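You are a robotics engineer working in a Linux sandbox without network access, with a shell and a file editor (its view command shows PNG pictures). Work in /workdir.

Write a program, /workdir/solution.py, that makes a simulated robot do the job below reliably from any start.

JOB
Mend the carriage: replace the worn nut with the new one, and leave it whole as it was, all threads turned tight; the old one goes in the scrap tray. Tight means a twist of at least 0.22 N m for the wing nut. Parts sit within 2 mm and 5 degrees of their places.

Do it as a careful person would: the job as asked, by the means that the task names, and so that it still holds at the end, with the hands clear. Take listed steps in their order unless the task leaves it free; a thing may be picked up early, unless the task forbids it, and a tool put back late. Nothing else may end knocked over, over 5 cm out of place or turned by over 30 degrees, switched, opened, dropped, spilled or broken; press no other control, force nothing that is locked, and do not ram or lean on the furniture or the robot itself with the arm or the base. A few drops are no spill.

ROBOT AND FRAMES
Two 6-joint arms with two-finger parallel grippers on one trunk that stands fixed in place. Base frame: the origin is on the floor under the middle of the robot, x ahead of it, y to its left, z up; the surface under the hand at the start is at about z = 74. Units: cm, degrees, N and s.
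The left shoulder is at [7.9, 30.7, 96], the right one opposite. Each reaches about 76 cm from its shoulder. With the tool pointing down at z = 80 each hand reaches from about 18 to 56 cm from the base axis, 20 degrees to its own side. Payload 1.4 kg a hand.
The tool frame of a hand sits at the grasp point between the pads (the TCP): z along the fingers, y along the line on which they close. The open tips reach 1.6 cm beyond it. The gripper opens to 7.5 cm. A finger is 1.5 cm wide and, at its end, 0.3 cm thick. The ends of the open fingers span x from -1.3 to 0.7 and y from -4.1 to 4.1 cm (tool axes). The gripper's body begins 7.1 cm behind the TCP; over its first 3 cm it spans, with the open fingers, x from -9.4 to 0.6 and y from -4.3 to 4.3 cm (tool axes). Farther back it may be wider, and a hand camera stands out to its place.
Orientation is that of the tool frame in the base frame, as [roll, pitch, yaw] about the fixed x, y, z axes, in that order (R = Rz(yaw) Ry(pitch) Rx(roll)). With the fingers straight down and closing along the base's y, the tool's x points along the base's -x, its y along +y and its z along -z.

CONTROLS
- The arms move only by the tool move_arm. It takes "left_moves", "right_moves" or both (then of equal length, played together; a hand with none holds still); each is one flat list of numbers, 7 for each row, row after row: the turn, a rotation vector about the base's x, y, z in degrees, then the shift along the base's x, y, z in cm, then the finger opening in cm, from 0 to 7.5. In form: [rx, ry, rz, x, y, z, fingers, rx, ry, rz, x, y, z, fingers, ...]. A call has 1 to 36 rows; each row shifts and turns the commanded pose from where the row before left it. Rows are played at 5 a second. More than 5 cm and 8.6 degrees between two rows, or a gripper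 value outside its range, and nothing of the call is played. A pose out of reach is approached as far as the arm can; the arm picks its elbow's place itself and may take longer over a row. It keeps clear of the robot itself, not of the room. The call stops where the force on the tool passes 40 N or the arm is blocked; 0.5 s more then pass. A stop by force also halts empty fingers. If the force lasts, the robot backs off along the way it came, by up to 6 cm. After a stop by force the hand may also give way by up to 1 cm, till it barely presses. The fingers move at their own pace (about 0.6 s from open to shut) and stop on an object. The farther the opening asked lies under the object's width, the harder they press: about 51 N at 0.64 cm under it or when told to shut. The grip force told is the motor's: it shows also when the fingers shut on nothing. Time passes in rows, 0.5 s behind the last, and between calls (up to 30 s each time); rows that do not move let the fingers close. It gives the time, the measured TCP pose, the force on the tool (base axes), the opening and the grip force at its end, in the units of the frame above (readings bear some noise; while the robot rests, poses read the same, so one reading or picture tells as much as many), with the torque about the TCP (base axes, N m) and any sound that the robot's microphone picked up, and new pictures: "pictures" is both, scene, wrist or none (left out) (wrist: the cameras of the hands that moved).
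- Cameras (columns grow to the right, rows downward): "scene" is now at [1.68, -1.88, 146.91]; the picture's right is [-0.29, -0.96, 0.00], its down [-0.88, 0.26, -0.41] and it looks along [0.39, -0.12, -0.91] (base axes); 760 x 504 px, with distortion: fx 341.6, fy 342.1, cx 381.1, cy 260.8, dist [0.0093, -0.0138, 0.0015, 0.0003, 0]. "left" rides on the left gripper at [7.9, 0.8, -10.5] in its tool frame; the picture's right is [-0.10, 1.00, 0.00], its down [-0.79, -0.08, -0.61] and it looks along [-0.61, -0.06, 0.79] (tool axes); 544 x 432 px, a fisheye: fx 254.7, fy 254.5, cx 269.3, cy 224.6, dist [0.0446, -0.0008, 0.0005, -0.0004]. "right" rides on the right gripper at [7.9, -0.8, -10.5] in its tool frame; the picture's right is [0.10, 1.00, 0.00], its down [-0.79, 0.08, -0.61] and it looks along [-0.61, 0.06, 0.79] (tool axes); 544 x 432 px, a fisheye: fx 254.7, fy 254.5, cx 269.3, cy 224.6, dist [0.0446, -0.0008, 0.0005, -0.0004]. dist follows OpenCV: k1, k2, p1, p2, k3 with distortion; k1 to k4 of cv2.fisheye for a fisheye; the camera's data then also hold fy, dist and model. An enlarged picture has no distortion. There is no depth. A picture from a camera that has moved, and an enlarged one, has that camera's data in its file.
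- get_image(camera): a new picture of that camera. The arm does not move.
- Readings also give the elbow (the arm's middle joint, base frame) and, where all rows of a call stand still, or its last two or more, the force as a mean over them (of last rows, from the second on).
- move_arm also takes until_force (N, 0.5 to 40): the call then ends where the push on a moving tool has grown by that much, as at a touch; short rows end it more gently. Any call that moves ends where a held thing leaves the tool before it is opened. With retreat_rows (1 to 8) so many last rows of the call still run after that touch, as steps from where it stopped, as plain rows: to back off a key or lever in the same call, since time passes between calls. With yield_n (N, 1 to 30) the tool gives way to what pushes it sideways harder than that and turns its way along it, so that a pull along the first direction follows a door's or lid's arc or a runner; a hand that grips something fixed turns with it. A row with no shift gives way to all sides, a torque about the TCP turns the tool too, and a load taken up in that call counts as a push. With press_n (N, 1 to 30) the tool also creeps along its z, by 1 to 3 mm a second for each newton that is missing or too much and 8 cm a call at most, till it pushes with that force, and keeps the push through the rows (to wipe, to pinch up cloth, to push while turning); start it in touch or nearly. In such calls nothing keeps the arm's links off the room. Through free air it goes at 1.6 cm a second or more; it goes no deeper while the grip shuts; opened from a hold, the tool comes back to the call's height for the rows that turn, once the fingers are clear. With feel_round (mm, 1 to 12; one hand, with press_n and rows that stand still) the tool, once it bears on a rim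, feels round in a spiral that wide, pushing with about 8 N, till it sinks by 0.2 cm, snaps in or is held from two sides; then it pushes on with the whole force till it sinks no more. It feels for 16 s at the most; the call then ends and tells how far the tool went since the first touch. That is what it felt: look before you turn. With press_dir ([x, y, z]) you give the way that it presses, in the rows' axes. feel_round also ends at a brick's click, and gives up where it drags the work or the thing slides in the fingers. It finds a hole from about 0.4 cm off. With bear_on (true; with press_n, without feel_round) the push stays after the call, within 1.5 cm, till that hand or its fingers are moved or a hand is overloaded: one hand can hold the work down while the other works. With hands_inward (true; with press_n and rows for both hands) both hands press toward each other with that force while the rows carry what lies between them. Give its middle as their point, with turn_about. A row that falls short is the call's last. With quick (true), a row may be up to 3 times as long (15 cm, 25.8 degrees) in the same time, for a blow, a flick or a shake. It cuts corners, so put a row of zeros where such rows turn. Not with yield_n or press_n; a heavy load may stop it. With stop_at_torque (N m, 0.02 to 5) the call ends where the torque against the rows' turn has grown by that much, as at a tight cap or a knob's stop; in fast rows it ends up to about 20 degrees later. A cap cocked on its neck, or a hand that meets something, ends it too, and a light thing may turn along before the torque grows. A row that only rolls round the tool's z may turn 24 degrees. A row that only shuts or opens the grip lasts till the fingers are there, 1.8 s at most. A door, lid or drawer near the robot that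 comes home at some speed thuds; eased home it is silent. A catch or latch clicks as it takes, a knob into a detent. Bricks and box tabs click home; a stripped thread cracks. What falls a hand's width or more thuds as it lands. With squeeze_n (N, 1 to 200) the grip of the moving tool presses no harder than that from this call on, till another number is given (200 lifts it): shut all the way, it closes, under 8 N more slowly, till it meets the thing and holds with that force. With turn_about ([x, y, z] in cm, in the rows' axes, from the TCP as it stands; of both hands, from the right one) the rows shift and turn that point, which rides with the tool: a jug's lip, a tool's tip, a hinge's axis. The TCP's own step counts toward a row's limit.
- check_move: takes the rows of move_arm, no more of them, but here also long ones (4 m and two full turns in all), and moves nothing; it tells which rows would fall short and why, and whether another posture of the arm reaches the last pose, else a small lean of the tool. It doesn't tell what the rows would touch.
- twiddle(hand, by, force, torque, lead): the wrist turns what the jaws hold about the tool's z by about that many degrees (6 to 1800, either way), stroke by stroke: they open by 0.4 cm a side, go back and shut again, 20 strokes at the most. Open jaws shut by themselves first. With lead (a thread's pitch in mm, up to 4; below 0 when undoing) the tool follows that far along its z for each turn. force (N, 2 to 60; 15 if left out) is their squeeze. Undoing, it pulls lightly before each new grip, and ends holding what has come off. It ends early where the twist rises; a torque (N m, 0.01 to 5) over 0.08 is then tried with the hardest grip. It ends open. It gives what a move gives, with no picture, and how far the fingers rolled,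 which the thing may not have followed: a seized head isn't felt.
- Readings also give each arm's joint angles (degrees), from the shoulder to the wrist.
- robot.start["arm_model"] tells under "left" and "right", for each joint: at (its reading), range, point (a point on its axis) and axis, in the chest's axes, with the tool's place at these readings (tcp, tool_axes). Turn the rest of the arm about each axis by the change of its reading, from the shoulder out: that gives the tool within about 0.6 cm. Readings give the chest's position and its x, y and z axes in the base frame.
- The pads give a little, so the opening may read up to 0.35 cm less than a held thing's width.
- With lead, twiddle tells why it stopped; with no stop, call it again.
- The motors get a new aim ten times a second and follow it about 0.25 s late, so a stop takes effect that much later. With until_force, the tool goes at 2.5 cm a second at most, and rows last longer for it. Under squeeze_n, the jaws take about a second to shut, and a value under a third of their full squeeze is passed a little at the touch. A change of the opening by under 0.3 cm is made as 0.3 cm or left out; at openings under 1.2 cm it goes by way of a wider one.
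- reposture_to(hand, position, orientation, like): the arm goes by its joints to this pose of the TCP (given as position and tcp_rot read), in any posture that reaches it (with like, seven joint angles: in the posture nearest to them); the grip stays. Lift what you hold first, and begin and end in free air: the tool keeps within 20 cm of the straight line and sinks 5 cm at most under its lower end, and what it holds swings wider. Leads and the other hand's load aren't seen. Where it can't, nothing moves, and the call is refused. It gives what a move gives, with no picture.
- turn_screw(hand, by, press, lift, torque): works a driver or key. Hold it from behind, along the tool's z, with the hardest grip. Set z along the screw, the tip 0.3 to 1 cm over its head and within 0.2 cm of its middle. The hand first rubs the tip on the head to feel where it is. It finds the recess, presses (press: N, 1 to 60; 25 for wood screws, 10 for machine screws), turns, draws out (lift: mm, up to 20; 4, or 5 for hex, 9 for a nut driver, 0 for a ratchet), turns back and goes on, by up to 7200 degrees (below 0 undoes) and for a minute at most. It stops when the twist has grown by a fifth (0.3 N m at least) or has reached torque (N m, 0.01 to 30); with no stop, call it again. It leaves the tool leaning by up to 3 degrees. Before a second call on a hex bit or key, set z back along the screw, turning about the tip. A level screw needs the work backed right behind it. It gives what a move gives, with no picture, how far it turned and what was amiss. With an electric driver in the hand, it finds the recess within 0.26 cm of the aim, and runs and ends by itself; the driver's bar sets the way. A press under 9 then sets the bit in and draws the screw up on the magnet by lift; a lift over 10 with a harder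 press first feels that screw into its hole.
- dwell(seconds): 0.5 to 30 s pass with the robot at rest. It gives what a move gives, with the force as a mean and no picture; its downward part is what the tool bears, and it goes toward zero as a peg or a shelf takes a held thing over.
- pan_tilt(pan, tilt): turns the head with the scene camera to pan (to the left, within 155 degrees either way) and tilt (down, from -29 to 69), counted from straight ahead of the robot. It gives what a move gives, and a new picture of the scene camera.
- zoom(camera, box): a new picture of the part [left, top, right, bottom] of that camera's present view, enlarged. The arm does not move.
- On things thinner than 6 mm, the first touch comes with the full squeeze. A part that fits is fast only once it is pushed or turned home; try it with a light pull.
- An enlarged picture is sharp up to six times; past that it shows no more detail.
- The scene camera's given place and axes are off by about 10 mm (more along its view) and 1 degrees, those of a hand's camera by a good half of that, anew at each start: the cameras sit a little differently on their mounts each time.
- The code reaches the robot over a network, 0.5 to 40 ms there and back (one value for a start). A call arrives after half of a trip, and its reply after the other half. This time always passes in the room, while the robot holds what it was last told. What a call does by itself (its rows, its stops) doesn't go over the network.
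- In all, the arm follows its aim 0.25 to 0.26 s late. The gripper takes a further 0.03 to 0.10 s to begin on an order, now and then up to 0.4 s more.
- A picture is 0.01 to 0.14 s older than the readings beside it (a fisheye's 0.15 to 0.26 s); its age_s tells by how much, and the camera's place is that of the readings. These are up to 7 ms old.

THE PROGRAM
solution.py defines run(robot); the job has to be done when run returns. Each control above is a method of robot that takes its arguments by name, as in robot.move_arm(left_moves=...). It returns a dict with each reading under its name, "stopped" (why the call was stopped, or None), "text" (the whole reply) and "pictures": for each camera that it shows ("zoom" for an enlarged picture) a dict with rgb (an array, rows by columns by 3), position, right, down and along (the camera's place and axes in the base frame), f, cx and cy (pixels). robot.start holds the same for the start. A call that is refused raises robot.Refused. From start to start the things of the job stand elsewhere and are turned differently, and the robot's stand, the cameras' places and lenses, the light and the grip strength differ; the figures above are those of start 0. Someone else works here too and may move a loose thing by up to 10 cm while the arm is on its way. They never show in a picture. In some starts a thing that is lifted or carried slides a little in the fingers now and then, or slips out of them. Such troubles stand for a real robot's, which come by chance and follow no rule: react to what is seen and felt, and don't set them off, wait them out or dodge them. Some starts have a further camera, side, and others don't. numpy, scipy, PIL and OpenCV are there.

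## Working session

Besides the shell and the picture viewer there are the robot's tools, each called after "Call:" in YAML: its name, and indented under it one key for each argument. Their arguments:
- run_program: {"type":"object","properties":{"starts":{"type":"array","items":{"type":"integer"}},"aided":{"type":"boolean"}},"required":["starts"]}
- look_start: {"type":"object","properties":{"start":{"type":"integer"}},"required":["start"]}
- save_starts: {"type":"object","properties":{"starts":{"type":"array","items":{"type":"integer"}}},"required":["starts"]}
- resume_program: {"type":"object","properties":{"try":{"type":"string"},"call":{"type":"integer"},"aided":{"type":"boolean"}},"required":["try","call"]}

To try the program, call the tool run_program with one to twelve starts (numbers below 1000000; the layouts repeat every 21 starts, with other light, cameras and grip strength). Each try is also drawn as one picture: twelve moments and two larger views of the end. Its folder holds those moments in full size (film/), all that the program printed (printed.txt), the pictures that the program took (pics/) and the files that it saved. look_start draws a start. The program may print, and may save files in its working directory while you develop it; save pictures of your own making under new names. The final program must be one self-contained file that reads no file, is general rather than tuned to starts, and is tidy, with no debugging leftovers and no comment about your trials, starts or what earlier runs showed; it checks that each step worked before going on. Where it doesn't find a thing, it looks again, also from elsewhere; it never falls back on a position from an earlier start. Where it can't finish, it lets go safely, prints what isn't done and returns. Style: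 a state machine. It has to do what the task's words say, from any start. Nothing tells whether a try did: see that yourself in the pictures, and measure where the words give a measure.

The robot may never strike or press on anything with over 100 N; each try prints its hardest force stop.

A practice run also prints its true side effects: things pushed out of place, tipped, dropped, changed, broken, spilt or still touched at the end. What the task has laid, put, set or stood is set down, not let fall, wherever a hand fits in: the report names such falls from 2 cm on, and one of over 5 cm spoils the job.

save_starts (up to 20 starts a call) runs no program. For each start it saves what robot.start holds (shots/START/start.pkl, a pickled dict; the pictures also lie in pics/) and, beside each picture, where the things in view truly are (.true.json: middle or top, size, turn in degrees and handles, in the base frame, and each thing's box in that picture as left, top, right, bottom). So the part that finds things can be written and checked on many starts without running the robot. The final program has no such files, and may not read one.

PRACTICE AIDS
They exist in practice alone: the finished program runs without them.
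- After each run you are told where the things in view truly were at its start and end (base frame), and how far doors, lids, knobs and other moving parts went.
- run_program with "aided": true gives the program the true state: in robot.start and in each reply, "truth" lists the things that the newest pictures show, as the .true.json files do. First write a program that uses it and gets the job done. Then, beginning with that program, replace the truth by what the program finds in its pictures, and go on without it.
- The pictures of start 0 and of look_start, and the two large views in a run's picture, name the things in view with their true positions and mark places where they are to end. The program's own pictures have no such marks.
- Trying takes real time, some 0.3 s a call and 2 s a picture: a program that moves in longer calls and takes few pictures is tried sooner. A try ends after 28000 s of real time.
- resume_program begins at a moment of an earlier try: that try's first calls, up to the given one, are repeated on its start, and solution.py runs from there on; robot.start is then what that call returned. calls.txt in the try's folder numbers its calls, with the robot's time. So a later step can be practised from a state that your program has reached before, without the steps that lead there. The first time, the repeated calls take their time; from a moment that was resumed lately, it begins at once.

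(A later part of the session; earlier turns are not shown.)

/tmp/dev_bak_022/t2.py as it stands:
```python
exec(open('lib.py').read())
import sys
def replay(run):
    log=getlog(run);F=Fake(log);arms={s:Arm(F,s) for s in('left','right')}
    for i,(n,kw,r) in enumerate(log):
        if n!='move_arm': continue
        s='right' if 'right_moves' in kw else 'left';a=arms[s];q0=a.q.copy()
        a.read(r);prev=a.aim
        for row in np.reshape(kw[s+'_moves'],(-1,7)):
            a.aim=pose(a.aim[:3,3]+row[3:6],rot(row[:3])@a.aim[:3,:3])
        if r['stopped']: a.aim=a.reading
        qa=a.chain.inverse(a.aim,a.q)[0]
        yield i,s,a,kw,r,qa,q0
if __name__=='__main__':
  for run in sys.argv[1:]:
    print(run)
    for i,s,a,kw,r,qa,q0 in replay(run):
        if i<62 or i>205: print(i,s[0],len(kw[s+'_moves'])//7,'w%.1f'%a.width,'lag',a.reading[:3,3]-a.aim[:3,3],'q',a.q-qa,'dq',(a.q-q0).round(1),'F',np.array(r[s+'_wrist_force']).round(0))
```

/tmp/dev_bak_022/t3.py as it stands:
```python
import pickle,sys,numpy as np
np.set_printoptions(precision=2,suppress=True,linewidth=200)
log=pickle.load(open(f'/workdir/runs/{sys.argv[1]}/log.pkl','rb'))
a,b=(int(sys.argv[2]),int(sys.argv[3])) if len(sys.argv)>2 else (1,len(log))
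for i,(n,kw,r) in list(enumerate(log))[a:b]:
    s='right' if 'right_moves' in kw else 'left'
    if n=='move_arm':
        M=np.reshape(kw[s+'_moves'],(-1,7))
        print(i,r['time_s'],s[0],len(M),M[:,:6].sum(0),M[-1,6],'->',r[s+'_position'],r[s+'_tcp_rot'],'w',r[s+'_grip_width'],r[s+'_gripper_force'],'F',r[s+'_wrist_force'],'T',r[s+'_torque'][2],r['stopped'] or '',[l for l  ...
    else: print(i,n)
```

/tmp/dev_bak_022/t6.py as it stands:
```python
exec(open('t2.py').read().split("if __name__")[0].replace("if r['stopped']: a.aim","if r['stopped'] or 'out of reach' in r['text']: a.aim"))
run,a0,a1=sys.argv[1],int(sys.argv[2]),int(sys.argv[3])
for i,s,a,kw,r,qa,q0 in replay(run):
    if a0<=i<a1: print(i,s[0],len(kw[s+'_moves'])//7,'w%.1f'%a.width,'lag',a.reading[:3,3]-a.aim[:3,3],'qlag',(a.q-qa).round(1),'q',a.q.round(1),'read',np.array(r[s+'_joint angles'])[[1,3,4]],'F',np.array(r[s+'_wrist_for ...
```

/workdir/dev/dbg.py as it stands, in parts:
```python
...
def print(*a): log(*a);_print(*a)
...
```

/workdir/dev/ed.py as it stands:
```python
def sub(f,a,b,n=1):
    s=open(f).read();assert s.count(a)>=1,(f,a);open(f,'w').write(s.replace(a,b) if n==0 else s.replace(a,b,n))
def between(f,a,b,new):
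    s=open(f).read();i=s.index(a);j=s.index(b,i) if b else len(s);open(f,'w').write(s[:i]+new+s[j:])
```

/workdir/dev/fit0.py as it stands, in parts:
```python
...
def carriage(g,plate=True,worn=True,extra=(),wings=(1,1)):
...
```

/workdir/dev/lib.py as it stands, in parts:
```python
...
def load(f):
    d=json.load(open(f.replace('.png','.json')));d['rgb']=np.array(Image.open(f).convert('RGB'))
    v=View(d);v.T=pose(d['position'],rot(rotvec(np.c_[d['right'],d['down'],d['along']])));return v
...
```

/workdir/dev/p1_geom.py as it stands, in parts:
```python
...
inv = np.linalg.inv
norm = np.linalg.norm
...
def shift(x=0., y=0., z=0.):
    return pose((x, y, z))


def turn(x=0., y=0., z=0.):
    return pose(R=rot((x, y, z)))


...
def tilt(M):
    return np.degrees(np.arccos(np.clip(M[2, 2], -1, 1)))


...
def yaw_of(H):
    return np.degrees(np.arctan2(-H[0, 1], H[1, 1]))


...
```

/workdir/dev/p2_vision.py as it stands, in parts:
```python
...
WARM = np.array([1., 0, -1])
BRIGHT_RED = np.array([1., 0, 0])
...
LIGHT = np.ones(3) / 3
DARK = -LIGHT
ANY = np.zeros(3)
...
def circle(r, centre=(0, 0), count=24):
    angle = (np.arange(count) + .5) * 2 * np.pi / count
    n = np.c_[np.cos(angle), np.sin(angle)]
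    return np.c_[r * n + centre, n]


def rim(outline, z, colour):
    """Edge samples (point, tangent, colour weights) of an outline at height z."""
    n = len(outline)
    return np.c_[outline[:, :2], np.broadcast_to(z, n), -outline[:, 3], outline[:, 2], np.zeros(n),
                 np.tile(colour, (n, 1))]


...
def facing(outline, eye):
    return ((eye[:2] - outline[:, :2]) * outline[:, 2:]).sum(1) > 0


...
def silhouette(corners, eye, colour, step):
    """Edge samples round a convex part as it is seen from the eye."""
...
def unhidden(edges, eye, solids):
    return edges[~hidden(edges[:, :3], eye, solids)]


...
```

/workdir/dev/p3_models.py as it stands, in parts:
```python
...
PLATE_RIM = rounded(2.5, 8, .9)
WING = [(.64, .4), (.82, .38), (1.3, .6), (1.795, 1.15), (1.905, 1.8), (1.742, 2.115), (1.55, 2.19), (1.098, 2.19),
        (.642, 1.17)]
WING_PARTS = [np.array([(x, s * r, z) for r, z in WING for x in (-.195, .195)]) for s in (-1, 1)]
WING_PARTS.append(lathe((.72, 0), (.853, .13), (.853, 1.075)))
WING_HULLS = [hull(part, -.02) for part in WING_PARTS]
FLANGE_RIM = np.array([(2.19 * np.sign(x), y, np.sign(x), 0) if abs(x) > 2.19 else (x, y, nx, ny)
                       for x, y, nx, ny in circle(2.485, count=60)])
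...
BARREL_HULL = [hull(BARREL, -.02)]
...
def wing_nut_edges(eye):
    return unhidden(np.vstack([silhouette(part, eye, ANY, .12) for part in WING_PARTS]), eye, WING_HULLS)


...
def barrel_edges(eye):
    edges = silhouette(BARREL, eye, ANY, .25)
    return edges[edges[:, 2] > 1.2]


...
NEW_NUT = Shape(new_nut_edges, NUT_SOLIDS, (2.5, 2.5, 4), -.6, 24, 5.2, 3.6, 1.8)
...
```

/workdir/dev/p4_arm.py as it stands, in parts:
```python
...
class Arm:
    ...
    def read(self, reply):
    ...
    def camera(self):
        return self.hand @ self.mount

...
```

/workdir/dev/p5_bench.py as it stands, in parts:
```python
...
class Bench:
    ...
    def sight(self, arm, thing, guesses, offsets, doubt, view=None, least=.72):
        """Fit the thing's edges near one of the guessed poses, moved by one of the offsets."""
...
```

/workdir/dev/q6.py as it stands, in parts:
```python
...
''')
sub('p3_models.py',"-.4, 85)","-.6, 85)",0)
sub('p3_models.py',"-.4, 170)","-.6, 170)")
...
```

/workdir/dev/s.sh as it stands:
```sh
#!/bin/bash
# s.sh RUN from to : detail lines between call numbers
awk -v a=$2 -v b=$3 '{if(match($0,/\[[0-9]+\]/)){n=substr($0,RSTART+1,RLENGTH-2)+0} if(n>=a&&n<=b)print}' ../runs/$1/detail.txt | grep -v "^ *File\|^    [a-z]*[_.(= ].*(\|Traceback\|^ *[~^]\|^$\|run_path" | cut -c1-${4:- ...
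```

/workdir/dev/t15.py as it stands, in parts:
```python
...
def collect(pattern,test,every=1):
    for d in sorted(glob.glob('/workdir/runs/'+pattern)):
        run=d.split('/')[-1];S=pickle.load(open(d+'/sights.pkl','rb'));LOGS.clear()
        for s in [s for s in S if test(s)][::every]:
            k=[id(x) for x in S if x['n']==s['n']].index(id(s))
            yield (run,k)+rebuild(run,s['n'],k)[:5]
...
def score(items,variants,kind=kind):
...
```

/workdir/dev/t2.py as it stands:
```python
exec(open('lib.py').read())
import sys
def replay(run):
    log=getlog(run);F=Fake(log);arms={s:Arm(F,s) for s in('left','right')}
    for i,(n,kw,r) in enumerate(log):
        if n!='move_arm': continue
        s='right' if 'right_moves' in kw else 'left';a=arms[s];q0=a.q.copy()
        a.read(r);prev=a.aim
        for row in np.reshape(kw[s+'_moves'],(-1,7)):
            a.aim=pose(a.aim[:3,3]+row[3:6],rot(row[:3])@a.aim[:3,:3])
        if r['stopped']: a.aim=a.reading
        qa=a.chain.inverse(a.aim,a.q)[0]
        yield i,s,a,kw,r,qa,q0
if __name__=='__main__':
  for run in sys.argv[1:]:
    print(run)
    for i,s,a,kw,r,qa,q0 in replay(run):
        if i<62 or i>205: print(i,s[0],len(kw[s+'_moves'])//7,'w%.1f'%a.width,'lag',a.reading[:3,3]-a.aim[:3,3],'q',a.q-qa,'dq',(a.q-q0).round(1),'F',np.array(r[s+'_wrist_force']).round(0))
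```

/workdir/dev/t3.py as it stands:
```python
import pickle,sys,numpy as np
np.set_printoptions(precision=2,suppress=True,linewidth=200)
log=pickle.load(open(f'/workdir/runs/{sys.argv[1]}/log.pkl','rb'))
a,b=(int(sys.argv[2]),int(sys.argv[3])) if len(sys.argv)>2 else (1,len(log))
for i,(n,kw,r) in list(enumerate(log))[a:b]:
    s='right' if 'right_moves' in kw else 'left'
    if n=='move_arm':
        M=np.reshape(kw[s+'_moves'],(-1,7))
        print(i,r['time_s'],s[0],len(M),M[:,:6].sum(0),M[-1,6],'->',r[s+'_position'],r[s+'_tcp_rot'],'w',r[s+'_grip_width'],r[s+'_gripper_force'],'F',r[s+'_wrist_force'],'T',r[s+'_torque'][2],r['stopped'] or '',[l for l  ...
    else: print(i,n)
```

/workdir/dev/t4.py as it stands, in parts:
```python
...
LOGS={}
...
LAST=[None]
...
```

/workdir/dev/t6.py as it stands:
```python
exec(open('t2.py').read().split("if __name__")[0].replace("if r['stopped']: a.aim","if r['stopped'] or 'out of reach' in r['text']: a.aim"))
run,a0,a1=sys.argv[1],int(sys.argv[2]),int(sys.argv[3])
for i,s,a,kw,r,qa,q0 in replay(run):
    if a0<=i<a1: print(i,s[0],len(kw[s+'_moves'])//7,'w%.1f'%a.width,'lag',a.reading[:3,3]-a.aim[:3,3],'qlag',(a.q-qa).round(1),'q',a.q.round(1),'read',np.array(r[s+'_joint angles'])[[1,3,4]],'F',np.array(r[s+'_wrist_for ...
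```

View /workdir/pics/m.png

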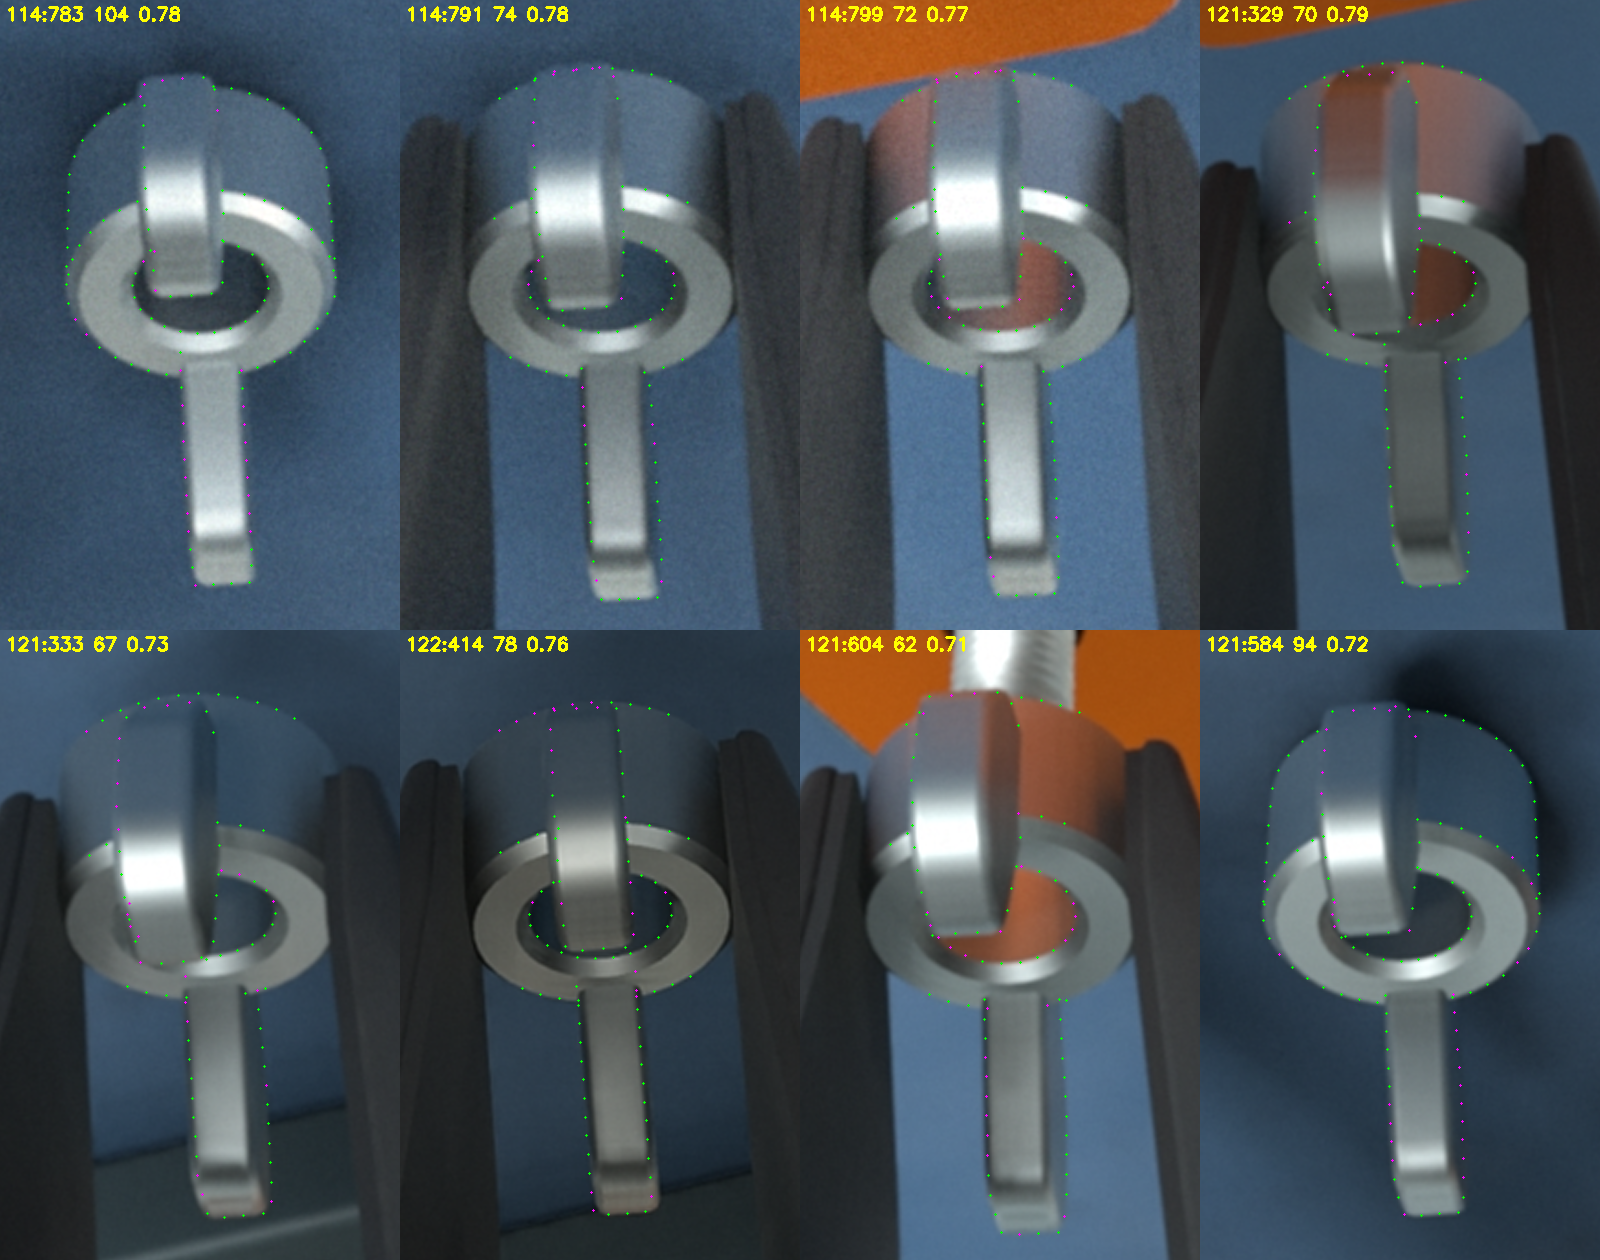

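```bash
cd /workdir/dev && python3 - <<'E'
exec(open('ed.py').read())
sub('p3_models.py',"WING = [(.64, .4), (.82, .38), (1.3, .6), (1.795, 1.15), (1.905, 1.8), (1.742, 2.115), (1.55, 2.19), (1.098, 2.19),\n        (.642, 1.17)]",
"WING = [(.64, .4), (.82, .38), (1.3, .6), (1.58, .85), (1.795, 1.15), (1.905, 1.8), (1.742, 2.115), (1.55, 2.19),\n        (1.098, 2.19), (.642, 1.17)]")
sub('p3_models.py',"(-.195, .195)","(-.19, .19)")
sub('p3_models.py',"    return unhidden(np.vstack([silhouette(part, eye, ANY, .12) for part in WING_PARTS]), eye, WING_HULLS)",
"""    top = circle(.845, count=40)
    rings = [rim(top[facing(top, eye)], 1.07, LIGHT), rim(circle(.43), 1.07, DARK)]
    return unhidden(np.vstack([silhouette(part, eye, ANY, .12) for part in WING_PARTS] + rings), eye, WING_HULLS)""")
E
cat > t17.py <<'E'
# held wing nut: error of the fit against the truth, in tool axes
exec(open('t15.py').read().split("if __name__=='__main__':\n    f=")[0])
E=[]
for run,k,b,a,t,s,v in collect('031_*',lambda s:s['thing']>=5 and s['held'],2):
    log=LOGS[run][0];T=log[s['n']][2]['truth'];C=b.carriage.pose
    c0=[x['centre'] for r in log[:60] for x in (r[2].get('truth') or []) if x['name']=='keeper plate'][0]
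    old=a.camera@s['M'];b.sight(a,t,s['guesses'],s['offsets'],s['doubt'],v);m=LAST[0];new=a.camera@m.M
    W=[(inv(C)@M@shift(z=1.1))[:3,3]+(c0[0],c0[1],74) for M in(old,new)]
    tr=min((x for x in T if x['name']=='wing nut'),key=lambda x:norm(x['centre']-W[0]))
    R=(inv(C)@turn(z=yaw_of(a.hand)))[:3,:3]
    e=[R.T@(w-tr['centre']) for w in W];near=norm(np.array(tr['centre'][:2])-c0[:2])<8
    if near: E.append(np.r_[e[0],e[1]]);print(run,s['n'],e[0],f"{s['share']:.2f} t{tilt(old):.1f}",e[1],f"{m.share:.2f} t{tilt(new):.1f}",tr['tilt'])
E=np.array(E);print(E.mean(0),E.std(0))
E
timeout 550 python3 t17.py
```

```text
031_start106 159 [-0.12  0.07  0.06] 0.93 t1.6 [-0.14  0.07  0.07] 0.82 t1.5 1
031_start106 632 [-0.07  0.06  0.12] 0.80 t3.5 [0.01 0.06 0.03] 0.77 t1.6 2
031_start106 637 [ 0.06  0.06 -0.09] 0.93 t3.5 [-0.    0.05 -0.02] 0.90 t2.0 1
031_start106 645 [-0.06  0.01  0.11] 0.83 t4.0 [ 0.04  0.02 -0.  ] 0.86 t1.4 2
031_start106 836 [-0.04 -0.04  0.04] 0.90 t0.5 [ 0.   -0.04  0.  ] 0.89 t0.7 0
031_start106 850 [0.04 0.02 0.01] 0.90 t2.1 [-0.02  0.01  0.07] 0.85 t0.6 0
031_start114 183 [ 0.23 -0.12 -0.12] 0.88 t4.6 [ 0.08 -0.11  0.03] 0.76 t1.2 0
031_start114 326 [ 0.22 -0.19 -0.23] 0.87 t6.8 [-0.08 -0.18  0.05] 0.80 t0.6 1
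031_start114 599 [ 0.18 -0.01 -0.1 ] 0.72 t1.6 [ 0.18 -0.02 -0.11] 0.84 t1.6 2
031_start114 620 [ 0.13  0.01 -0.05] 0.75 t0.5 [ 0.13  0.01 -0.05] 0.81 t0.4 0
031_start114 800 [ 0.07 -0.04  0.09] 0.72 t4.3 [ 0.05 -0.04  0.07] 0.73 t2.1 2
031_start114 802 [ 0.04 -0.05  0.06] 0.70 t1.6 [ 0.18 -0.05 -0.04] 0.72 t1.0 2
031_start121 175 [ 0.2  -0.11 -0.1 ] 0.87 t4.5 [ 0.04 -0.09  0.05] 0.75 t1.0 0
031_start121 329 [ 0.01 -0.09  0.02] 0.81 t0.1 [ 0.   -0.09  0.02] 0.78 t0.3 1
031_start121 596 [ 0.11 -0.03 -0.14] 0.90 t1.0 [ 0.08 -0.03 -0.09] 0.80 t0.9 1
031_start121 604 [ 0.13 -0.04 -0.21] 0.97 t0.4 [ 0.08 -0.04 -0.15] 0.78 t1.9 2
031_start121 792 [ 0.2   0.01 -0.13] 0.74 t2.0 [ 0.16  0.02 -0.07] 0.73 t0.5 1
031_start121 797 [ 0.11 -0.04 -0.03] 0.78 t1.5 [ 0.11 -0.04 -0.03] 0.74 t1.7 3
031_start121 812 [ 0.12 -0.01 -0.03] 0.78 t2.3 [ 0.09 -0.01  0.02] 0.81 t1.5 0
031_start122 261 [ 0.03 -0.17 -0.08] 0.93 t1.9 [-0.05 -0.17  0.  ] 0.90 t0.4 1
031_start122 410 [-0.18 -0.02 -0.  ] 0.84 t1.1 [-0.2  -0.02  0.02] 0.78 t0.8 1
031_start122 712 [ 0.02 -0.    0.01] 0.77 t2.7 [ 0.   -0.    0.02] 0.81 t2.6 2
031_start122 724 [ 0.21 -0.04 -0.15] 0.78 t2.6 [ 0.12 -0.03 -0.06] 0.82 t0.5 0
031_start122 1011 [ 0.06 -0.05 -0.04] 0.74 t0.4 [ 0.07 -0.05 -0.04] 0.74 t0.5 1
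031_start122 1016 [ 0.09 -0.04  0.07] 0.88 t0.5 [ 0.1  -0.04  0.07] 0.82 t0.4 1
031_start126 159 [0.02 0.05 0.08] 0.93 t3.3 [-0.04  0.04  0.13] 0.89 t2.0 1
031_start126 303 [-0.11  0.1   0.13] 0.89 t2.0 [-0.13  0.1   0.14] 0.94 t2.0 1
031_start126 537 [ 0.03  0.1  -0.  ] 0.74 t0.8 [0.02 0.1  0.01] 0.76 t0.7 1
031_start126 546 [0.06 0.01 0.05] 0.90 t0.4 [0.08 0.01 0.04] 0.83 t0.2 0
031_start126 561 [0.04 0.02 0.05] 0.81 t0.4 [0.06 0.02 0.04] 0.85 t0.2 0
031_start126 763 [ 0.14  0.04 -0.05] 0.93 t0.7 [ 0.13  0.04 -0.04] 0.82 t0.8 1
031_start126 773 [ 0.12  0.09 -0.07] 0.98 t1.7 [ 0.08  0.09 -0.02] 0.80 t0.4 0
031_start126 789 [0.08 0.05 0.02] 0.83 t0.2 [0.09 0.05 0.02] 0.84 t0.2 0
031_start135 179 [ 0.29 -0.16 -0.29] 0.91 t7.7 [-0.04 -0.15  0.  ] 0.83 t1.4 0
031_start135 324 [ 0.3  -0.2  -0.26] 0.85 t6.5 [-0.   -0.18  0.03] 0.81 t0.3 2
031_start135 590 [ 0.02 -0.04  0.02] 0.79 t7.0 [ 0.04 -0.04  0.  ] 0.79 t7.0 6
031_start135 601 [ 0.05 -0.08 -0.  ] 0.85 t0.2 [ 0.06 -0.07 -0.  ] 0.81 t0.5 1
031_start135 776 [0.01 0.   0.  ] 0.85 t1.0 [ 0.04  0.01 -0.02] 0.85 t1.0 1
031_start135 792 [ 0.22 -0.03 -0.23] 0.89 t12.6 [ 0.06 -0.02  0.05] 0.88 t0.5 0
031_start137 269 [-0.02 -0.18  0.01] 0.94 t1.2 [-0.07 -0.18  0.05] 0.86 t0.2 1
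031_start137 750 [ 0.36 -0.07 -0.19] 0.79 t2.8 [ 0.17 -0.05 -0.05] 0.73 t1.3 1
031_start137 759 [ 0.14 -0.02 -0.08] 0.76 t1.9 [ 0.07 -0.01 -0.01] 0.81 t3.0 4
031_start137 1078 [ 0.16 -0.02  0.01] 0.91 t8.9 [ 0.11 -0.01  0.08] 0.81 t10.2 11
031_start137 1094 [ 0.1  -0.06  0.  ] 0.89 t3.9 [ 0.05 -0.05  0.06] 0.78 t5.1 6
031_start141 256 [ 0.02 -0.07 -0.08] 0.82 t3.4 [-0.13 -0.08 -0.  ] 0.66 t1.1 2
031_start141 631 [ 0.08  0.   -0.15] 0.86 t1.1 [-0.01 -0.   -0.08] 0.72 t0.3 2
031_start141 647 [ 0.11 -0.   -0.06] 0.93 t1.5 [ 0.11 -0.   -0.08] 0.76 t2.3 0
031_start141 891 [ 0.1  -0.02 -0.05] 0.76 t0.4 [ 0.06 -0.02  0.  ] 0.73 t2.1 3
031_start141 910 [ 0.12  0.02 -0.04] 0.76 t2.2 [0.08 0.01 0.01] 0.78 t0.5 0
[ 0.09 -0.03 -0.04  0.04 -0.02  0.  ] [0.11 0.07 0.1  0.08 0.07 0.06]
```

```bash
cd /workdir/dev && cat > t18.py <<'E'
exec(open('t15.py').read().split("if __name__=='__main__':\n    f=")[0])
f=lambda s:s['thing']==4 and s['share']>.55
items=chain(collect('031_*',f,2),collect('030_*',f,4))
def variant(far,topc,borec):
    def edges(eye):
        top,bore=circle(1.8,count=40),circle(1.);near=facing(FLANGE_RIM,eye)
        return np.r_[barrel_edges(eye),unhidden(np.r_[rim(FLANGE_RIM[near],.8,BRIGHT_RED),rim(FLANGE_RIM[~near],.8,far)],eye,BARREL_HULL),
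                 rim(top[facing(top,eye)],3.88,topc),rim(bore[~facing(bore,eye)],3.85,borec)]
    return replace(NEW_NUT,edges=edges)
def kind2(s):
    eye=inv(s['M'])[:3,3];return ('held' if s['held'] else 'rest')+(' low' if eye[2]<.6*norm(eye[:2]) else '')
score(items,dict(now=variant(BRIGHT_RED,BRIGHT_RED,-BRIGHT_RED),warm=variant(WARM,BRIGHT_RED,-BRIGHT_RED),any=variant(WARM,ANY,-BRIGHT_RED),any2=variant(WARM,ANY,ANY)),kind2)
E
timeout 570 python3 t18.py
```

```text
now
  held        n  40 share [0.76 0.81 0.93] count 68.5 dxy [0. 0.] dz 0.000 tilt [5.63 8.05 9.74] start107:417
  held low    n   8 share [0.71 0.71 0.77] count 60.0 dxy [0. 0.] dz -0.000 tilt [4.97 6.65 6.7 ] start126:439
  rest        n  35 share [0.58 0.89 0.95] count 102.0 dxy [0. 0.] dz -0.000 tilt [0.29 1.25 2.25] start11:7
  rest low    n   4 share [0.89 0.9  0.96] count 105.5 dxy [0. 0.] dz 0.000 tilt [0.16 0.21 0.23] start126:408
warm
  held        n  40 share [0.77 0.84 0.96] count 68.0 dxy [0.   0.02] dz -0.001 tilt [5.62 8.05 9.76] start107:468
  held low    n   8 share [0.72 0.75 0.79] count 59.5 dxy [0.03 0.14] dz -0.003 tilt [5.11 6.46 6.66] start126:430
  rest        n  35 share [0.57 0.9  0.96] count 104.0 dxy [0.01 0.06] dz -0.005 tilt [0.25 1.26 2.25] start11:7
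  rest low    n   4 share [0.88 0.9  0.97] count 106.0 dxy [0.01 0.01] dz -0.003 tilt [0.17 0.23 0.25] start126:408
any
  held        n  40 share [0.81 0.85 0.96] count 67.5 dxy [0.   0.03] dz -0.001 tilt [5.62 8.05 9.76] start107:417
  held low    n   8 share [0.82 0.82 0.89] count 69.0 dxy [0.07 0.11] dz 0.014 tilt [5.65 7.15 7.17] start126:441
  rest        n  35 share [0.83 0.92 0.97] count 105.0 dxy [0.01 0.38] dz -0.004 tilt [0.25 1.4  2.3 ] start117:407
  rest low    n   4 share [0.89 0.92 1.  ] count 109.0 dxy [0.01 0.01] dz -0.003 tilt [0.12 0.2  0.24] start126:408
any2
  held        n  40 share [0.81 0.86 0.96] count 67.5 dxy [0.   0.03] dz -0.001 tilt [5.62 8.05 9.76] start107:439
  held low    n   8 share [0.84 0.85 0.91] count 69.0 dxy [0.06 0.11] dz 0.015 tilt [5.65 7.08 7.12] start126:430
  rest        n  35 share [0.84 0.92 0.97] count 105.0 dxy [0.01 0.38] dz -0.006 tilt [0.25 1.39 2.3 ] start117:407
  rest low    n   4 share [0.89 0.92 1.  ] count 109.0 dxy [0.01 0.01] dz -0.003 tilt [0.12 0.2  0.23] start126:408
```

```bash
cd /workdir/dev && ./s.sh 031_start137 640 700 | cut -c1-200; python3 t3.py 031_start137 660 672; for d in ../runs/031_*; do echo $d; grep -c "grip yaw" $d/detail.txt; grep "regrip" $d/detail.txt; grep "^STATE" $d/detail.txt | awk '{printf "%s:%s ", $2, $4}'; echo; done
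```

```text
  [649] l new nut 64 0.93 [-0.18 -0.01  4.02] h-1.7 t3.5 held, slid [-0.17 -0.04 -0.56  0.   -0.    0.01] [([53.4, 16.9, 79.9], 89.0, 3)]
  [649] INSERT new nut [ 1.38  3.23 -1.74 -0.18 -0.01  0.82] lag [-0.71 -0.58  1.27] F [-3.0, 0.9, 5.5] [([53.4, 16.9, 79.9], 89.0, 3)]
  [664] l new nut 66 0.94 [ 0.05 -0.03  3.33] h-0.4 t1.9 held, slid [-1.93 -0.77  0.14  0.04 -0.11  0.04] [([53.6, 16.9, 79.2], 90.0, 2)]
  [664] INSERT new nut [-0.26  1.84 -0.42  0.05 -0.03  0.13] lag [-1.15 -0.31  2.29] F [-0.9, 0.1, 9.9] [([53.6, 16.9, 79.2], 90.0, 2)]
seat_new_nut: the left arm was stopped: out of reach
  TB send < follow < glide < lift < release < insert < put_on_seat < seat_new_nut < run
  at call 667
STATE seat_new_nut call 669 t 889.0 cpu 35
STATE put_on_plate call 669 t 889.0 cpu 35
PLAN keeper plate (3.73, 'left', 12, -89, '[52.31 17.52 78.  ] h0.6 t0.0')
  [674] l keeper plate 134 0.99 [-11.23  -8.62   0.03] h0.3 t0.2  [([42.3, 8.5, 74.4], -90.0, 0)]
  [678] l keeper plate 134 0.99 [-11.22  -8.61   0.03] h0.3 t0.3  [([42.3, 8.5, 74.4], -90.0, 0)]
  [686] l keeper plate 107 0.98 [-11.45  -8.47   0.83] h0.1 t0.7 held, slid [-0.23  0.39 -0.1  -0.01  0.09  0.02] [([42.0, 8.6, 75.2], -90.0, 1)]
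  [693] l keeper plate 106 0.97 [ 0.31 -0.37  9.03] h-0.2 t0.6 held, slid [ 0.01  0.02 -0.01 -0.    0.    0.01] [([53.8, 16.6, 83.4], -90.0, 1)]
  [693] INSERT keeper plate [-0.54 -0.31 -0.19  0.31 -0.37  5.03] lag [ 0.87 -0.29  0.2 ] F [-2.0, 1.1, -1.9] [([53.8, 16.6, 83.4], -90.0, 1)]
  [697] l keeper plate 107 0.98 [-0.13 -0.03  7.62] h-0.2 t0.4 held, slid [-0.    0.06 -0.   -0.   -0.   -0.  ] [([53.3, 17.0, 82.0], -90.0, 0)]
  [697] INSERT keeper plate [-0.4   0.18 -0.21 -0.13 -0.03  3.62] lag [ 0.77 -0.32 -0.1 ] F [1.6, -0.5, -1.5] [([53.3, 17.0, 82.0], -90.0, 0)]
660 880.5 l 3 [ 0.    0.    0.   -0.11  0.06 -0.22] 0.0 -> [53.65, 17.42, 80.54] [-175.2, 6.8, 105.7] w 3.46 53.3 F [-0.1, -0.1, 7.8] T 0.0  []
661 881.6 l 3 [-0.   -0.    0.   -0.    0.03 -0.19] 0.0 -> [53.63, 17.42, 80.52] [-175.2, 6.8, 105.7] w 3.46 52.8 F [-1.8, 0.3, 9.9] T 0.01  []
662 dwell
663 zoom
664 zoom
665 884.1 l 4 [-0.   -0.    0.    0.04  0.    2.45] 0.0 -> [53.76, 17.47, 80.68] [-174.9, 6.6, 105.8] w 3.46 53.1 F [-5.0, 0.5, 1.1] T 0.04  []
666 885.4 l 1 [0. 0. 0. 0. 0. 0.] 5.2 -> [53.72, 17.43, 80.74] [-174.8, 6.5, 105.9] w 5.17 0.0 F [-1.0, 0.8, 0.5] T 0.03  []
667 886.1 l 8 [-0.15 -0.57 -0.02 -0.13  0.05  3.45] 5.2 -> [53.38, 17.49, 80.04] [-172.4, 5.0, 106.2] w 5.18 0.7 F [-0.3, -1.0, -0.7] T -0.04  []
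668 886.9 l 1 [0. 0. 0. 0. 0. 0.] 5.2 -> [53.68, 17.39, 79.66] [-172.9, 5.4, 106.2] w 5.17 0.7 F [4.4, -1.0, -1.9] T 0.0  []
669 889.0 l 8 [-0.37 -1.4  -0.05 -0.4   0.13  3.39] 5.2 -> [53.87, 17.39, 83.48] [-175.6, 7.2, 105.6] w 5.17 0.0 F [-1.0, 0.9, -0.7] T 0.05  []
670 891.2 l 6 [-0.2  -0.79 -0.03 -0.21  0.07  2.16] 5.2 -> [53.73, 17.44, 85.95] [-176.5, 7.7, 105.4] w 5.17 0.2 F [-0.4, -0.4, -0.3] T -0.02  []
671 893.4 l 8 [ -5.51  -2.55 -13.39 -11.23  -8.57  -6.3 ] 6.6 -> [42.04, 9.24, 79.26] [-177.6, 12.8, 92.0] w 6.57 0.0 F [-3.3, 1.5, -1.9] T -0.03  []
../runs/031_start106
99
find_carriage:0 calibrate_arms:7 survey_table:26 take_off_wing_nuts:51 take_off_plate:411 scrap_worn_nut:454 seat_new_nut:495 put_on_plate:555 put_on_wing_nuts:610 put_on_wing_nuts:658 put_on_wing_nuts:854 check_scrap_tray:1363 clear_hands:1368 
../runs/031_start114
42
find_carriage:0 calibrate_arms:7 survey_table:40 take_off_wing_nuts:64 take_off_plate:345 scrap_worn_nut:385 seat_new_nut:461 put_on_plate:512 put_on_wing_nuts:567 put_on_wing_nuts:625 
../runs/031_start121
57
find_carriage:0 calibrate_arms:7 survey_table:26 take_off_wing_nuts:51 take_off_wing_nuts:353 take_off_plate:353 scrap_worn_nut:402 seat_new_nut:445 put_on_plate:497 put_on_wing_nuts:575 put_on_wing_nuts:614 put_on_wing_nuts:816 check_scrap_tray:965 clear_hands:972 
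../runs/031_start122
79
find_carriage:0 calibrate_arms:7 survey_table:26 take_off_wing_nuts:51 take_off_wing_nuts:433 take_off_plate:433 scrap_worn_nut:479 seat_new_nut:561 seat_new_nut:576 put_on_plate:625 put_on_wing_nuts:687 put_on_wing_nuts:736 put_on_wing_nuts:1032 check_scrap_tray:1186 clear_hands:1193 
../runs/031_start126
55
find_carriage:0 calibrate_arms:7 survey_table:26 take_off_wing_nuts:51 take_off_plate:323 scrap_worn_nut:364 seat_new_nut:400 seat_new_nut:453 put_on_plate:453 put_on_wing_nuts:507 put_on_wing_nuts:566 put_on_wing_nuts:794 check_scrap_tray:960 clear_hands:966 
../runs/031_start135
56
find_carriage:0 calibrate_arms:7 survey_table:33 take_off_wing_nuts:57 take_off_plate:346 take_off_plate:385 scrap_worn_nut:385 seat_new_nut:461 put_on_plate:512 put_on_wing_nuts:567 put_on_wing_nuts:619 put_on_wing_nuts:798 check_scrap_tray:933 clear_hands:940 
../runs/031_start137
78
find_carriage:0 calibrate_arms:7 survey_table:26 take_off_wing_nuts:50 take_off_plate:451 scrap_worn_nut:514 seat_new_nut:592 seat_new_nut:669 put_on_plate:669 put_on_wing_nuts:726 put_on_wing_nuts:775 put_on_wing_nuts:1108 check_scrap_tray:1261 clear_hands:1268 
../runs/031_start141
79
find_carriage:0 calibrate_arms:7 survey_table:26 take_off_wing_nuts:51 take_off_plate:416 scrap_worn_nut:454 seat_new_nut:494 put_on_plate:549 put_on_wing_nuts:602 put_on_wing_nuts:651 put_on_wing_nuts:914 check_scrap_tray:1071 clear_hands:1078 
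```

```bash
cd /workdir/dev && python3 t6.py 031_start137 655 670; python3 - <<'E'
import pickle
log=pickle.load(open('/workdir/runs/031_start137/log.pkl','rb'))
print(log[667][2]['text'][:700]);print(log[0][2]['arm_model']['left']['range'])
E
grep PLAN ../runs/031_start137/detail.txt; ./s.sh 031_start106 850 1370 | grep -v "wing nut [0-9]" | cut -c1-150 | head -90
```

```text
655 l 3 w3.5 lag [-1.3  -0.2   1.87] qlag [ 0.5 -0.5 -3.1  6.  -0.4  0.8] q [ 16.3  72.   28.3  81.3  81.3 -59. ] read [72.2 28.1 81.4] F [-5.  2.  6.]  
656 l 3 w3.5 lag [-1.37 -0.18  1.98] qlag [ 0.5 -0.6 -3.1  6.3 -0.3  0.9] q [ 16.4  72.3  27.8  81.5  81.3 -58.9] read [73.1 26.2 82.5] F [0. 1. 8.]  
657 l 3 w3.5 lag [-1.44 -0.19  2.1 ] qlag [ 0.5 -0.2 -4.1  7.1 -0.3  0.8] q [ 16.4  72.3  27.9  81.4  81.3 -58.9] read [72.3 27.9 81.4] F [-3.  1.  6.]  
658 l 3 w3.5 lag [-1.31 -0.21  1.7 ] qlag [ 0.6 -1.  -1.6  5.   0.1  1.2] q [ 16.3  69.4  35.   76.2  81.6 -58.4] read [69.5 34.9 76.3] F [-10.   2.   5.]  
659 l 3 w3.5 lag [-1.21 -0.26  1.92] qlag [ 0.7 -0.4 -3.3  6.1  0.2  1.3] q [ 16.3  69.2  35.6  75.9  81.6 -58.3] read [69.2 35.5 76. ] F [-5.  1.  8.]  
660 l 3 w3.5 lag [-1.13 -0.28  2.11] qlag [ 0.7 -0.6 -3.5  6.3  0.3  1.4] q [ 16.3  68.5  36.9  75.1  81.7 -58.3] read [68.5 36.9 75.1] F [-0. -0.  8.]  
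661 l 3 w3.5 lag [-1.15 -0.31  2.28] qlag [ 0.7 -0.7 -3.6  6.5  0.3  1.4] q [ 16.3  68.4  37.1  74.9  81.7 -58.3] read [68.3 37.3 74.8] F [-2.  0. 10.]  
665 l 4 w3.5 lag [-1.05 -0.26 -0.01] qlag [ 0.7  1.4 -2.6  3.7  0.3  1.4] q [ 16.2  70.   33.8  77.1  81.7 -58.3] read [69.9 33.9 77. ] F [-5.  0.  1.]  
666 l 1 w5.2 lag [0. 0. 0.] qlag [0. 0. 0. 0. 0. 0.] q [ 16.3  70.2  33.2  77.6  81.7 -58.2] read [70.3 33.  77.7] F [-1.  1.  0.]  OOR
667 l 8 w5.2 lag [0. 0. 0.] qlag [0. 0. 0. 0. 0. 0.] q [ 16.3  73.9  27.8  81.6  81.7 -58.1] read [78.1 19.3 86.4] F [-0. -1. -1.]  OOR
668 l 1 w5.2 lag [ 0.3  -0.1  -0.38] qlag [-0.   0.4  0.  -1.  -0.1  0. ] q [ 16.3  74.3  27.8  80.6  81.7 -58. ] read [78.7 18.9 85.6] F [ 4. -1. -2.]  
669 l 8 w5.2 lag [ 0.89 -0.23  0.05] qlag [-0.1 -0.8  1.2 -2.7 -0.2 -0.3] q [ 16.2  69.2  28.9  81.9  81.6 -58.4] read [69.2 28.8 82. ] F [-1.  1. -1.]  
time_s: 886.1
left_position: [53.38, 17.49, 80.04]
left_tcp_rot: [-172.4, 5.0, 106.2]
left_wrist_force: [-0.3, -1.0, -0.7]
left_torque: [0.07, -0.05, -0.04]
left_grip_width: 5.18
left_gripper_force: 0.7
left_joint angles: [16.3, 78.1, 0.0, 19.3, 86.4, 81.7, -58.1]
left_elbow: [32.72, 22.2, 101.39]
left hand out of reach, approached as far as the arm can: row 1 (row 1: the arm can't take that pose from this posture; short by 0.5 cm and 0.0 degrees)
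right_position: [30.14, -40.02, 96.25]
right_tcp_rot: [178.7, 1.9, 176.1]
right_wrist_force: [0.6, 0.0, 0.2]
right_torque: [0.0, 0.02, -0.01]
right_grip_width: 5.17
right_gripper_force: 0.0
right_joint angles: [-20.9, 5.7, 0.0, 102.3, 70.6, 88.2, -
[[-148.0, 173.0], [-88.0, 118.0], [0.0, 0.0], [2.0, 175.0], [-88.0, 88.0], [2.0, 178.0], [-118.0, 118.0]]
PLAN worn nut (8.64, 'right', 48, 45, '[ 56.2  -18.76  74.4 ] h-29.4 t0.0')
PLAN worn nut (2.67, 'right', 12, 30, '[ 56.2  -18.76  74.4 ] h-44.0 t0.0')
PLAN new nut (3.58, 'left', 12, -15, '[52.31 17.52 77.2 ] h0.6 t0.0')
PLAN keeper plate (3.73, 'left', 12, -89, '[52.31 17.52 78.  ] h0.6 t0.0')
PLAN wing nut (4.13, 'left', 18, -31, '[52.38 11.12 79.5 ] h67.5 t0.0')
PLAN wing nut (2.49, 'left', 12, 0, '[52.25 23.92 79.5 ] h-97.5 t0.0')
  [850] INSERT wing nut [-2.13 -0.24 -0.11  0.02 -0.09  0.71] lag [-0.55  0.31  0.74] F [0.4, 0.6, 4.6] [([48.5, -1.6, 80.6], 36.0, 0)]
STATE put_on_wing_nuts call 854 t 1127.5 cpu 44
WINDOW right 18 -15.0 90.0
  [861] r keeper plate 110 1.00 [0.01 0.01 4.02] h0.0 t0.2  [([48.5, -8.0, 78.4], -90.0, 0)]
    grip yaw 37 hub w 1.57 h 0.701 lag [-0.24  0.   -0.03] t 1140.9
    twists -15 1.57 6
    grip yaw 76 tips w 3.71 h 0.740 lag [-0.24  0.   -0.17] t 1150.0
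    twists -15 3.71 6
    grip yaw 76 hub w 1.57 h 0.681 lag [-0.29  0.04 -0.07] t 1162.1
    twists -15 1.57 5
    grip yaw 77 tips w 3.71 h 0.676 lag [-0.24  0.   -0.04] t 1173.4
    twists -15 3.71 6
    grip yaw 75 hub w 1.61 h 0.620 lag [-0.25  0.   -0.1 ] t 1186.1
    twists -15 1.61 8
    grip yaw 76 tips w 3.71 h 0.614 lag [-0.23  0.   -0.03] t 1196.2
    twists -15 3.71 3
    grip yaw 76 hub w 1.57 h 0.557 lag [-0.24  0.   -0.07] t 1207.0
    twists -15 1.57 11
    grip yaw 77 tips w 3.71 h 0.557 lag [-0.22  0.   -0.11] t 1217.4
    twists -15 3.71 9
    grip yaw 76 hub w 1.61 h 0.491 lag [-0.34  0.   -0.08] t 1230.3
    twists -15 1.61 7
    grip yaw 77 tips w 3.71 h 0.491 lag [-0.21  0.   -0.05] t 1240.3
    twists -15 3.71 9
    grip yaw 76 hub w 1.57 h 0.431 lag [-0.32  0.   -0.04] t 1253.1
    twists -15 1.57 12
    grip yaw 77 tips w 3.74 h 0.426 lag [-0.17  0.03 -0.05] t 1263.7
    twists -15 3.74 4
    grip yaw 76 hub w 1.57 h 0.371 lag [-0.19  0.   -0.03] t 1276.1
    twists -15 1.57 5
    grip yaw 76 tips w 3.74 h 0.363 lag [-0.22  0.   -0.06] t 1287.2
    twists -15 3.74 8
    grip yaw 76 hub w 1.61 h 0.307 lag [-0.23  0.02 -0.13] t 1298.4
    twists -15 1.57 6
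    grip yaw 77 tips w 3.71 h 0.298 lag [-0.25  0.   -0.13] t 1310.2
    twists -15 3.71 4
    grip yaw 76 hub w 1.61 h 0.245 lag [-0.24  0.    0.07] t 1322.9
    twists -15 1.61 -3
    grip yaw 76 tips w 3.74 h 0.219 lag [-0.14  0.   -0.01] t 1334.7
    twists -15 3.74 6
    grip yaw 75 hub w 1.57 h 0.179 lag [-0.14  0.   -0.06] t 1344.8
    twists -15 1.57 5
    grip yaw 76 tips w 3.67 h 0.173 lag [-0.12  0.   -0.15] t 1355.1
    twists -15 3.67 2
    grip yaw 75 hub w 1.57 h 0.117 lag [-0.09  0.08 -0.02] t 1365.2
    twists -15 1.57 5
    grip yaw 75 tips w 3.67 h 0.113 lag [-0.13  0.03 -0.02] t 1375.8
    twists -15 3.67 5
    grip yaw 76 hub w 1.57 h 0.057 lag [-0.14  0.09 -0.2 ] t 1386.9
    twists -15 1.57 6 6 8
    grip yaw 76 tips w 3.71 h 0.044 lag [-0.1   0.05  0.01] t 1398.7
    twists -15 3.71 4 8 9 9 5 3 1 6 9
    grip yaw 76 hub w 1.57 h -0.010 lag [-0.13  0.13 -0.12] t 1414.0
    twists -15 1.57 -1 9 6 3 3 9 8 12 19 16 16 22 31 24 25 30 26 26
    grip yaw 12 hub w 1.57 h -0.071 lag [-0.03  0.06 -0.13] t 1435.6
    twists -15 1.57 -1 13 17 21 28 31 26 25
    grip yaw 11 hub w 1.57 h -0.072 lag [ 0.    0.05 -0.17] t 1449.4
    twists -15 1.57 -1 13 15 19 32 29 30
    grip yaw 11 hub w 1.57 h -0.069 lag [-0.03  0.   -0.17] t 1462.3
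    twists -15 1.57 6 23 17 18 24 38 38
    grip yaw 10 hub w 1.57 h -0.074 lag [-0.08  0.1  -0.31] t 1477.2
    twists -15 1.57 3 19 14 23 26 28 33
    grip yaw 9 hub w 1.57 h -0.074 lag [-0.06  0.02 -0.21] t 1491.6
    twists -15 1.57 2 16 13 20 34 36 29
    grip yaw 9 hub w 1.57 h -0.075 lag [ 0.    0.08 -0.07] t 1504.7
    twists -15 1.57 5 17 12 28 31 39
    grip yaw 8 hub w 1.57 h -0.063 lag [-0.02  0.01 -0.07] t 1518.1
    twists -15 1.54 -6 14 12 37 35 33
    grip yaw 8 hub w 1.57 h -0.069 lag [-0.06  0.06 -0.27] t 1531.7
    twists -15 1.57 0 16 13 16 26 30
    grip yaw 7 hub w 1.57 h -0.064 lag [ 0.    0.07 -0.08] t 1544.0
    twists -15 1.57 3 21 18 18 40 47
    grip yaw 7 hub w 1.57 h -0.063 lag [-0.09  0.08 -0.2 ] t 1557.5
    twists -15 1.54 -2 14 15 23 41 28
    grip yaw 7 hub w 1.57 h -0.065 lag [-0.01  0.   -0.05] t 1570.1
    twists -15 1.54 -1 20 10 33 32
    grip yaw 6 hub w 1.57 h -0.065 lag [-0.21  0.11 -0.18] t 1584.4
    twists -15 1.54 -4 20 15 21 24 25
    grip yaw 6 hub w 1.57 h -0.066 lag [-0.06  0.   -0.13] t 1598.2
    twists -15 1.54 0 12 17 23 26
    grip yaw 6 hub w 1.57 h -0.070 lag [ 0.    0.07 -0.26] t 1611.0
    twists -15 1.54 1 18 9 32 28
    grip yaw 6 hub w 1.57 h -0.071 lag [-0.23  0.06 -0.06] t 1625.0
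    twists -15 1.54 0 19 20 22 24 30
    grip yaw 5 hub w 1.57 h -0.067 lag [-0.14  0.03 -0.09] t 1638.5
    twists -15 1.54 0 17 17 21 25 29
    grip yaw 5 hub w 1.57 h -0.078 lag [-0.21  0.07 -0.13] t 1653.4
    twists -15 1.54 -6 16 6 27 29
    grip yaw 5 hub w 1.57 h -0.064 lag [-0.17  0.07 -0.05] t 1665.1
    twists -15 1.54 3 22 13 23 25 25
```

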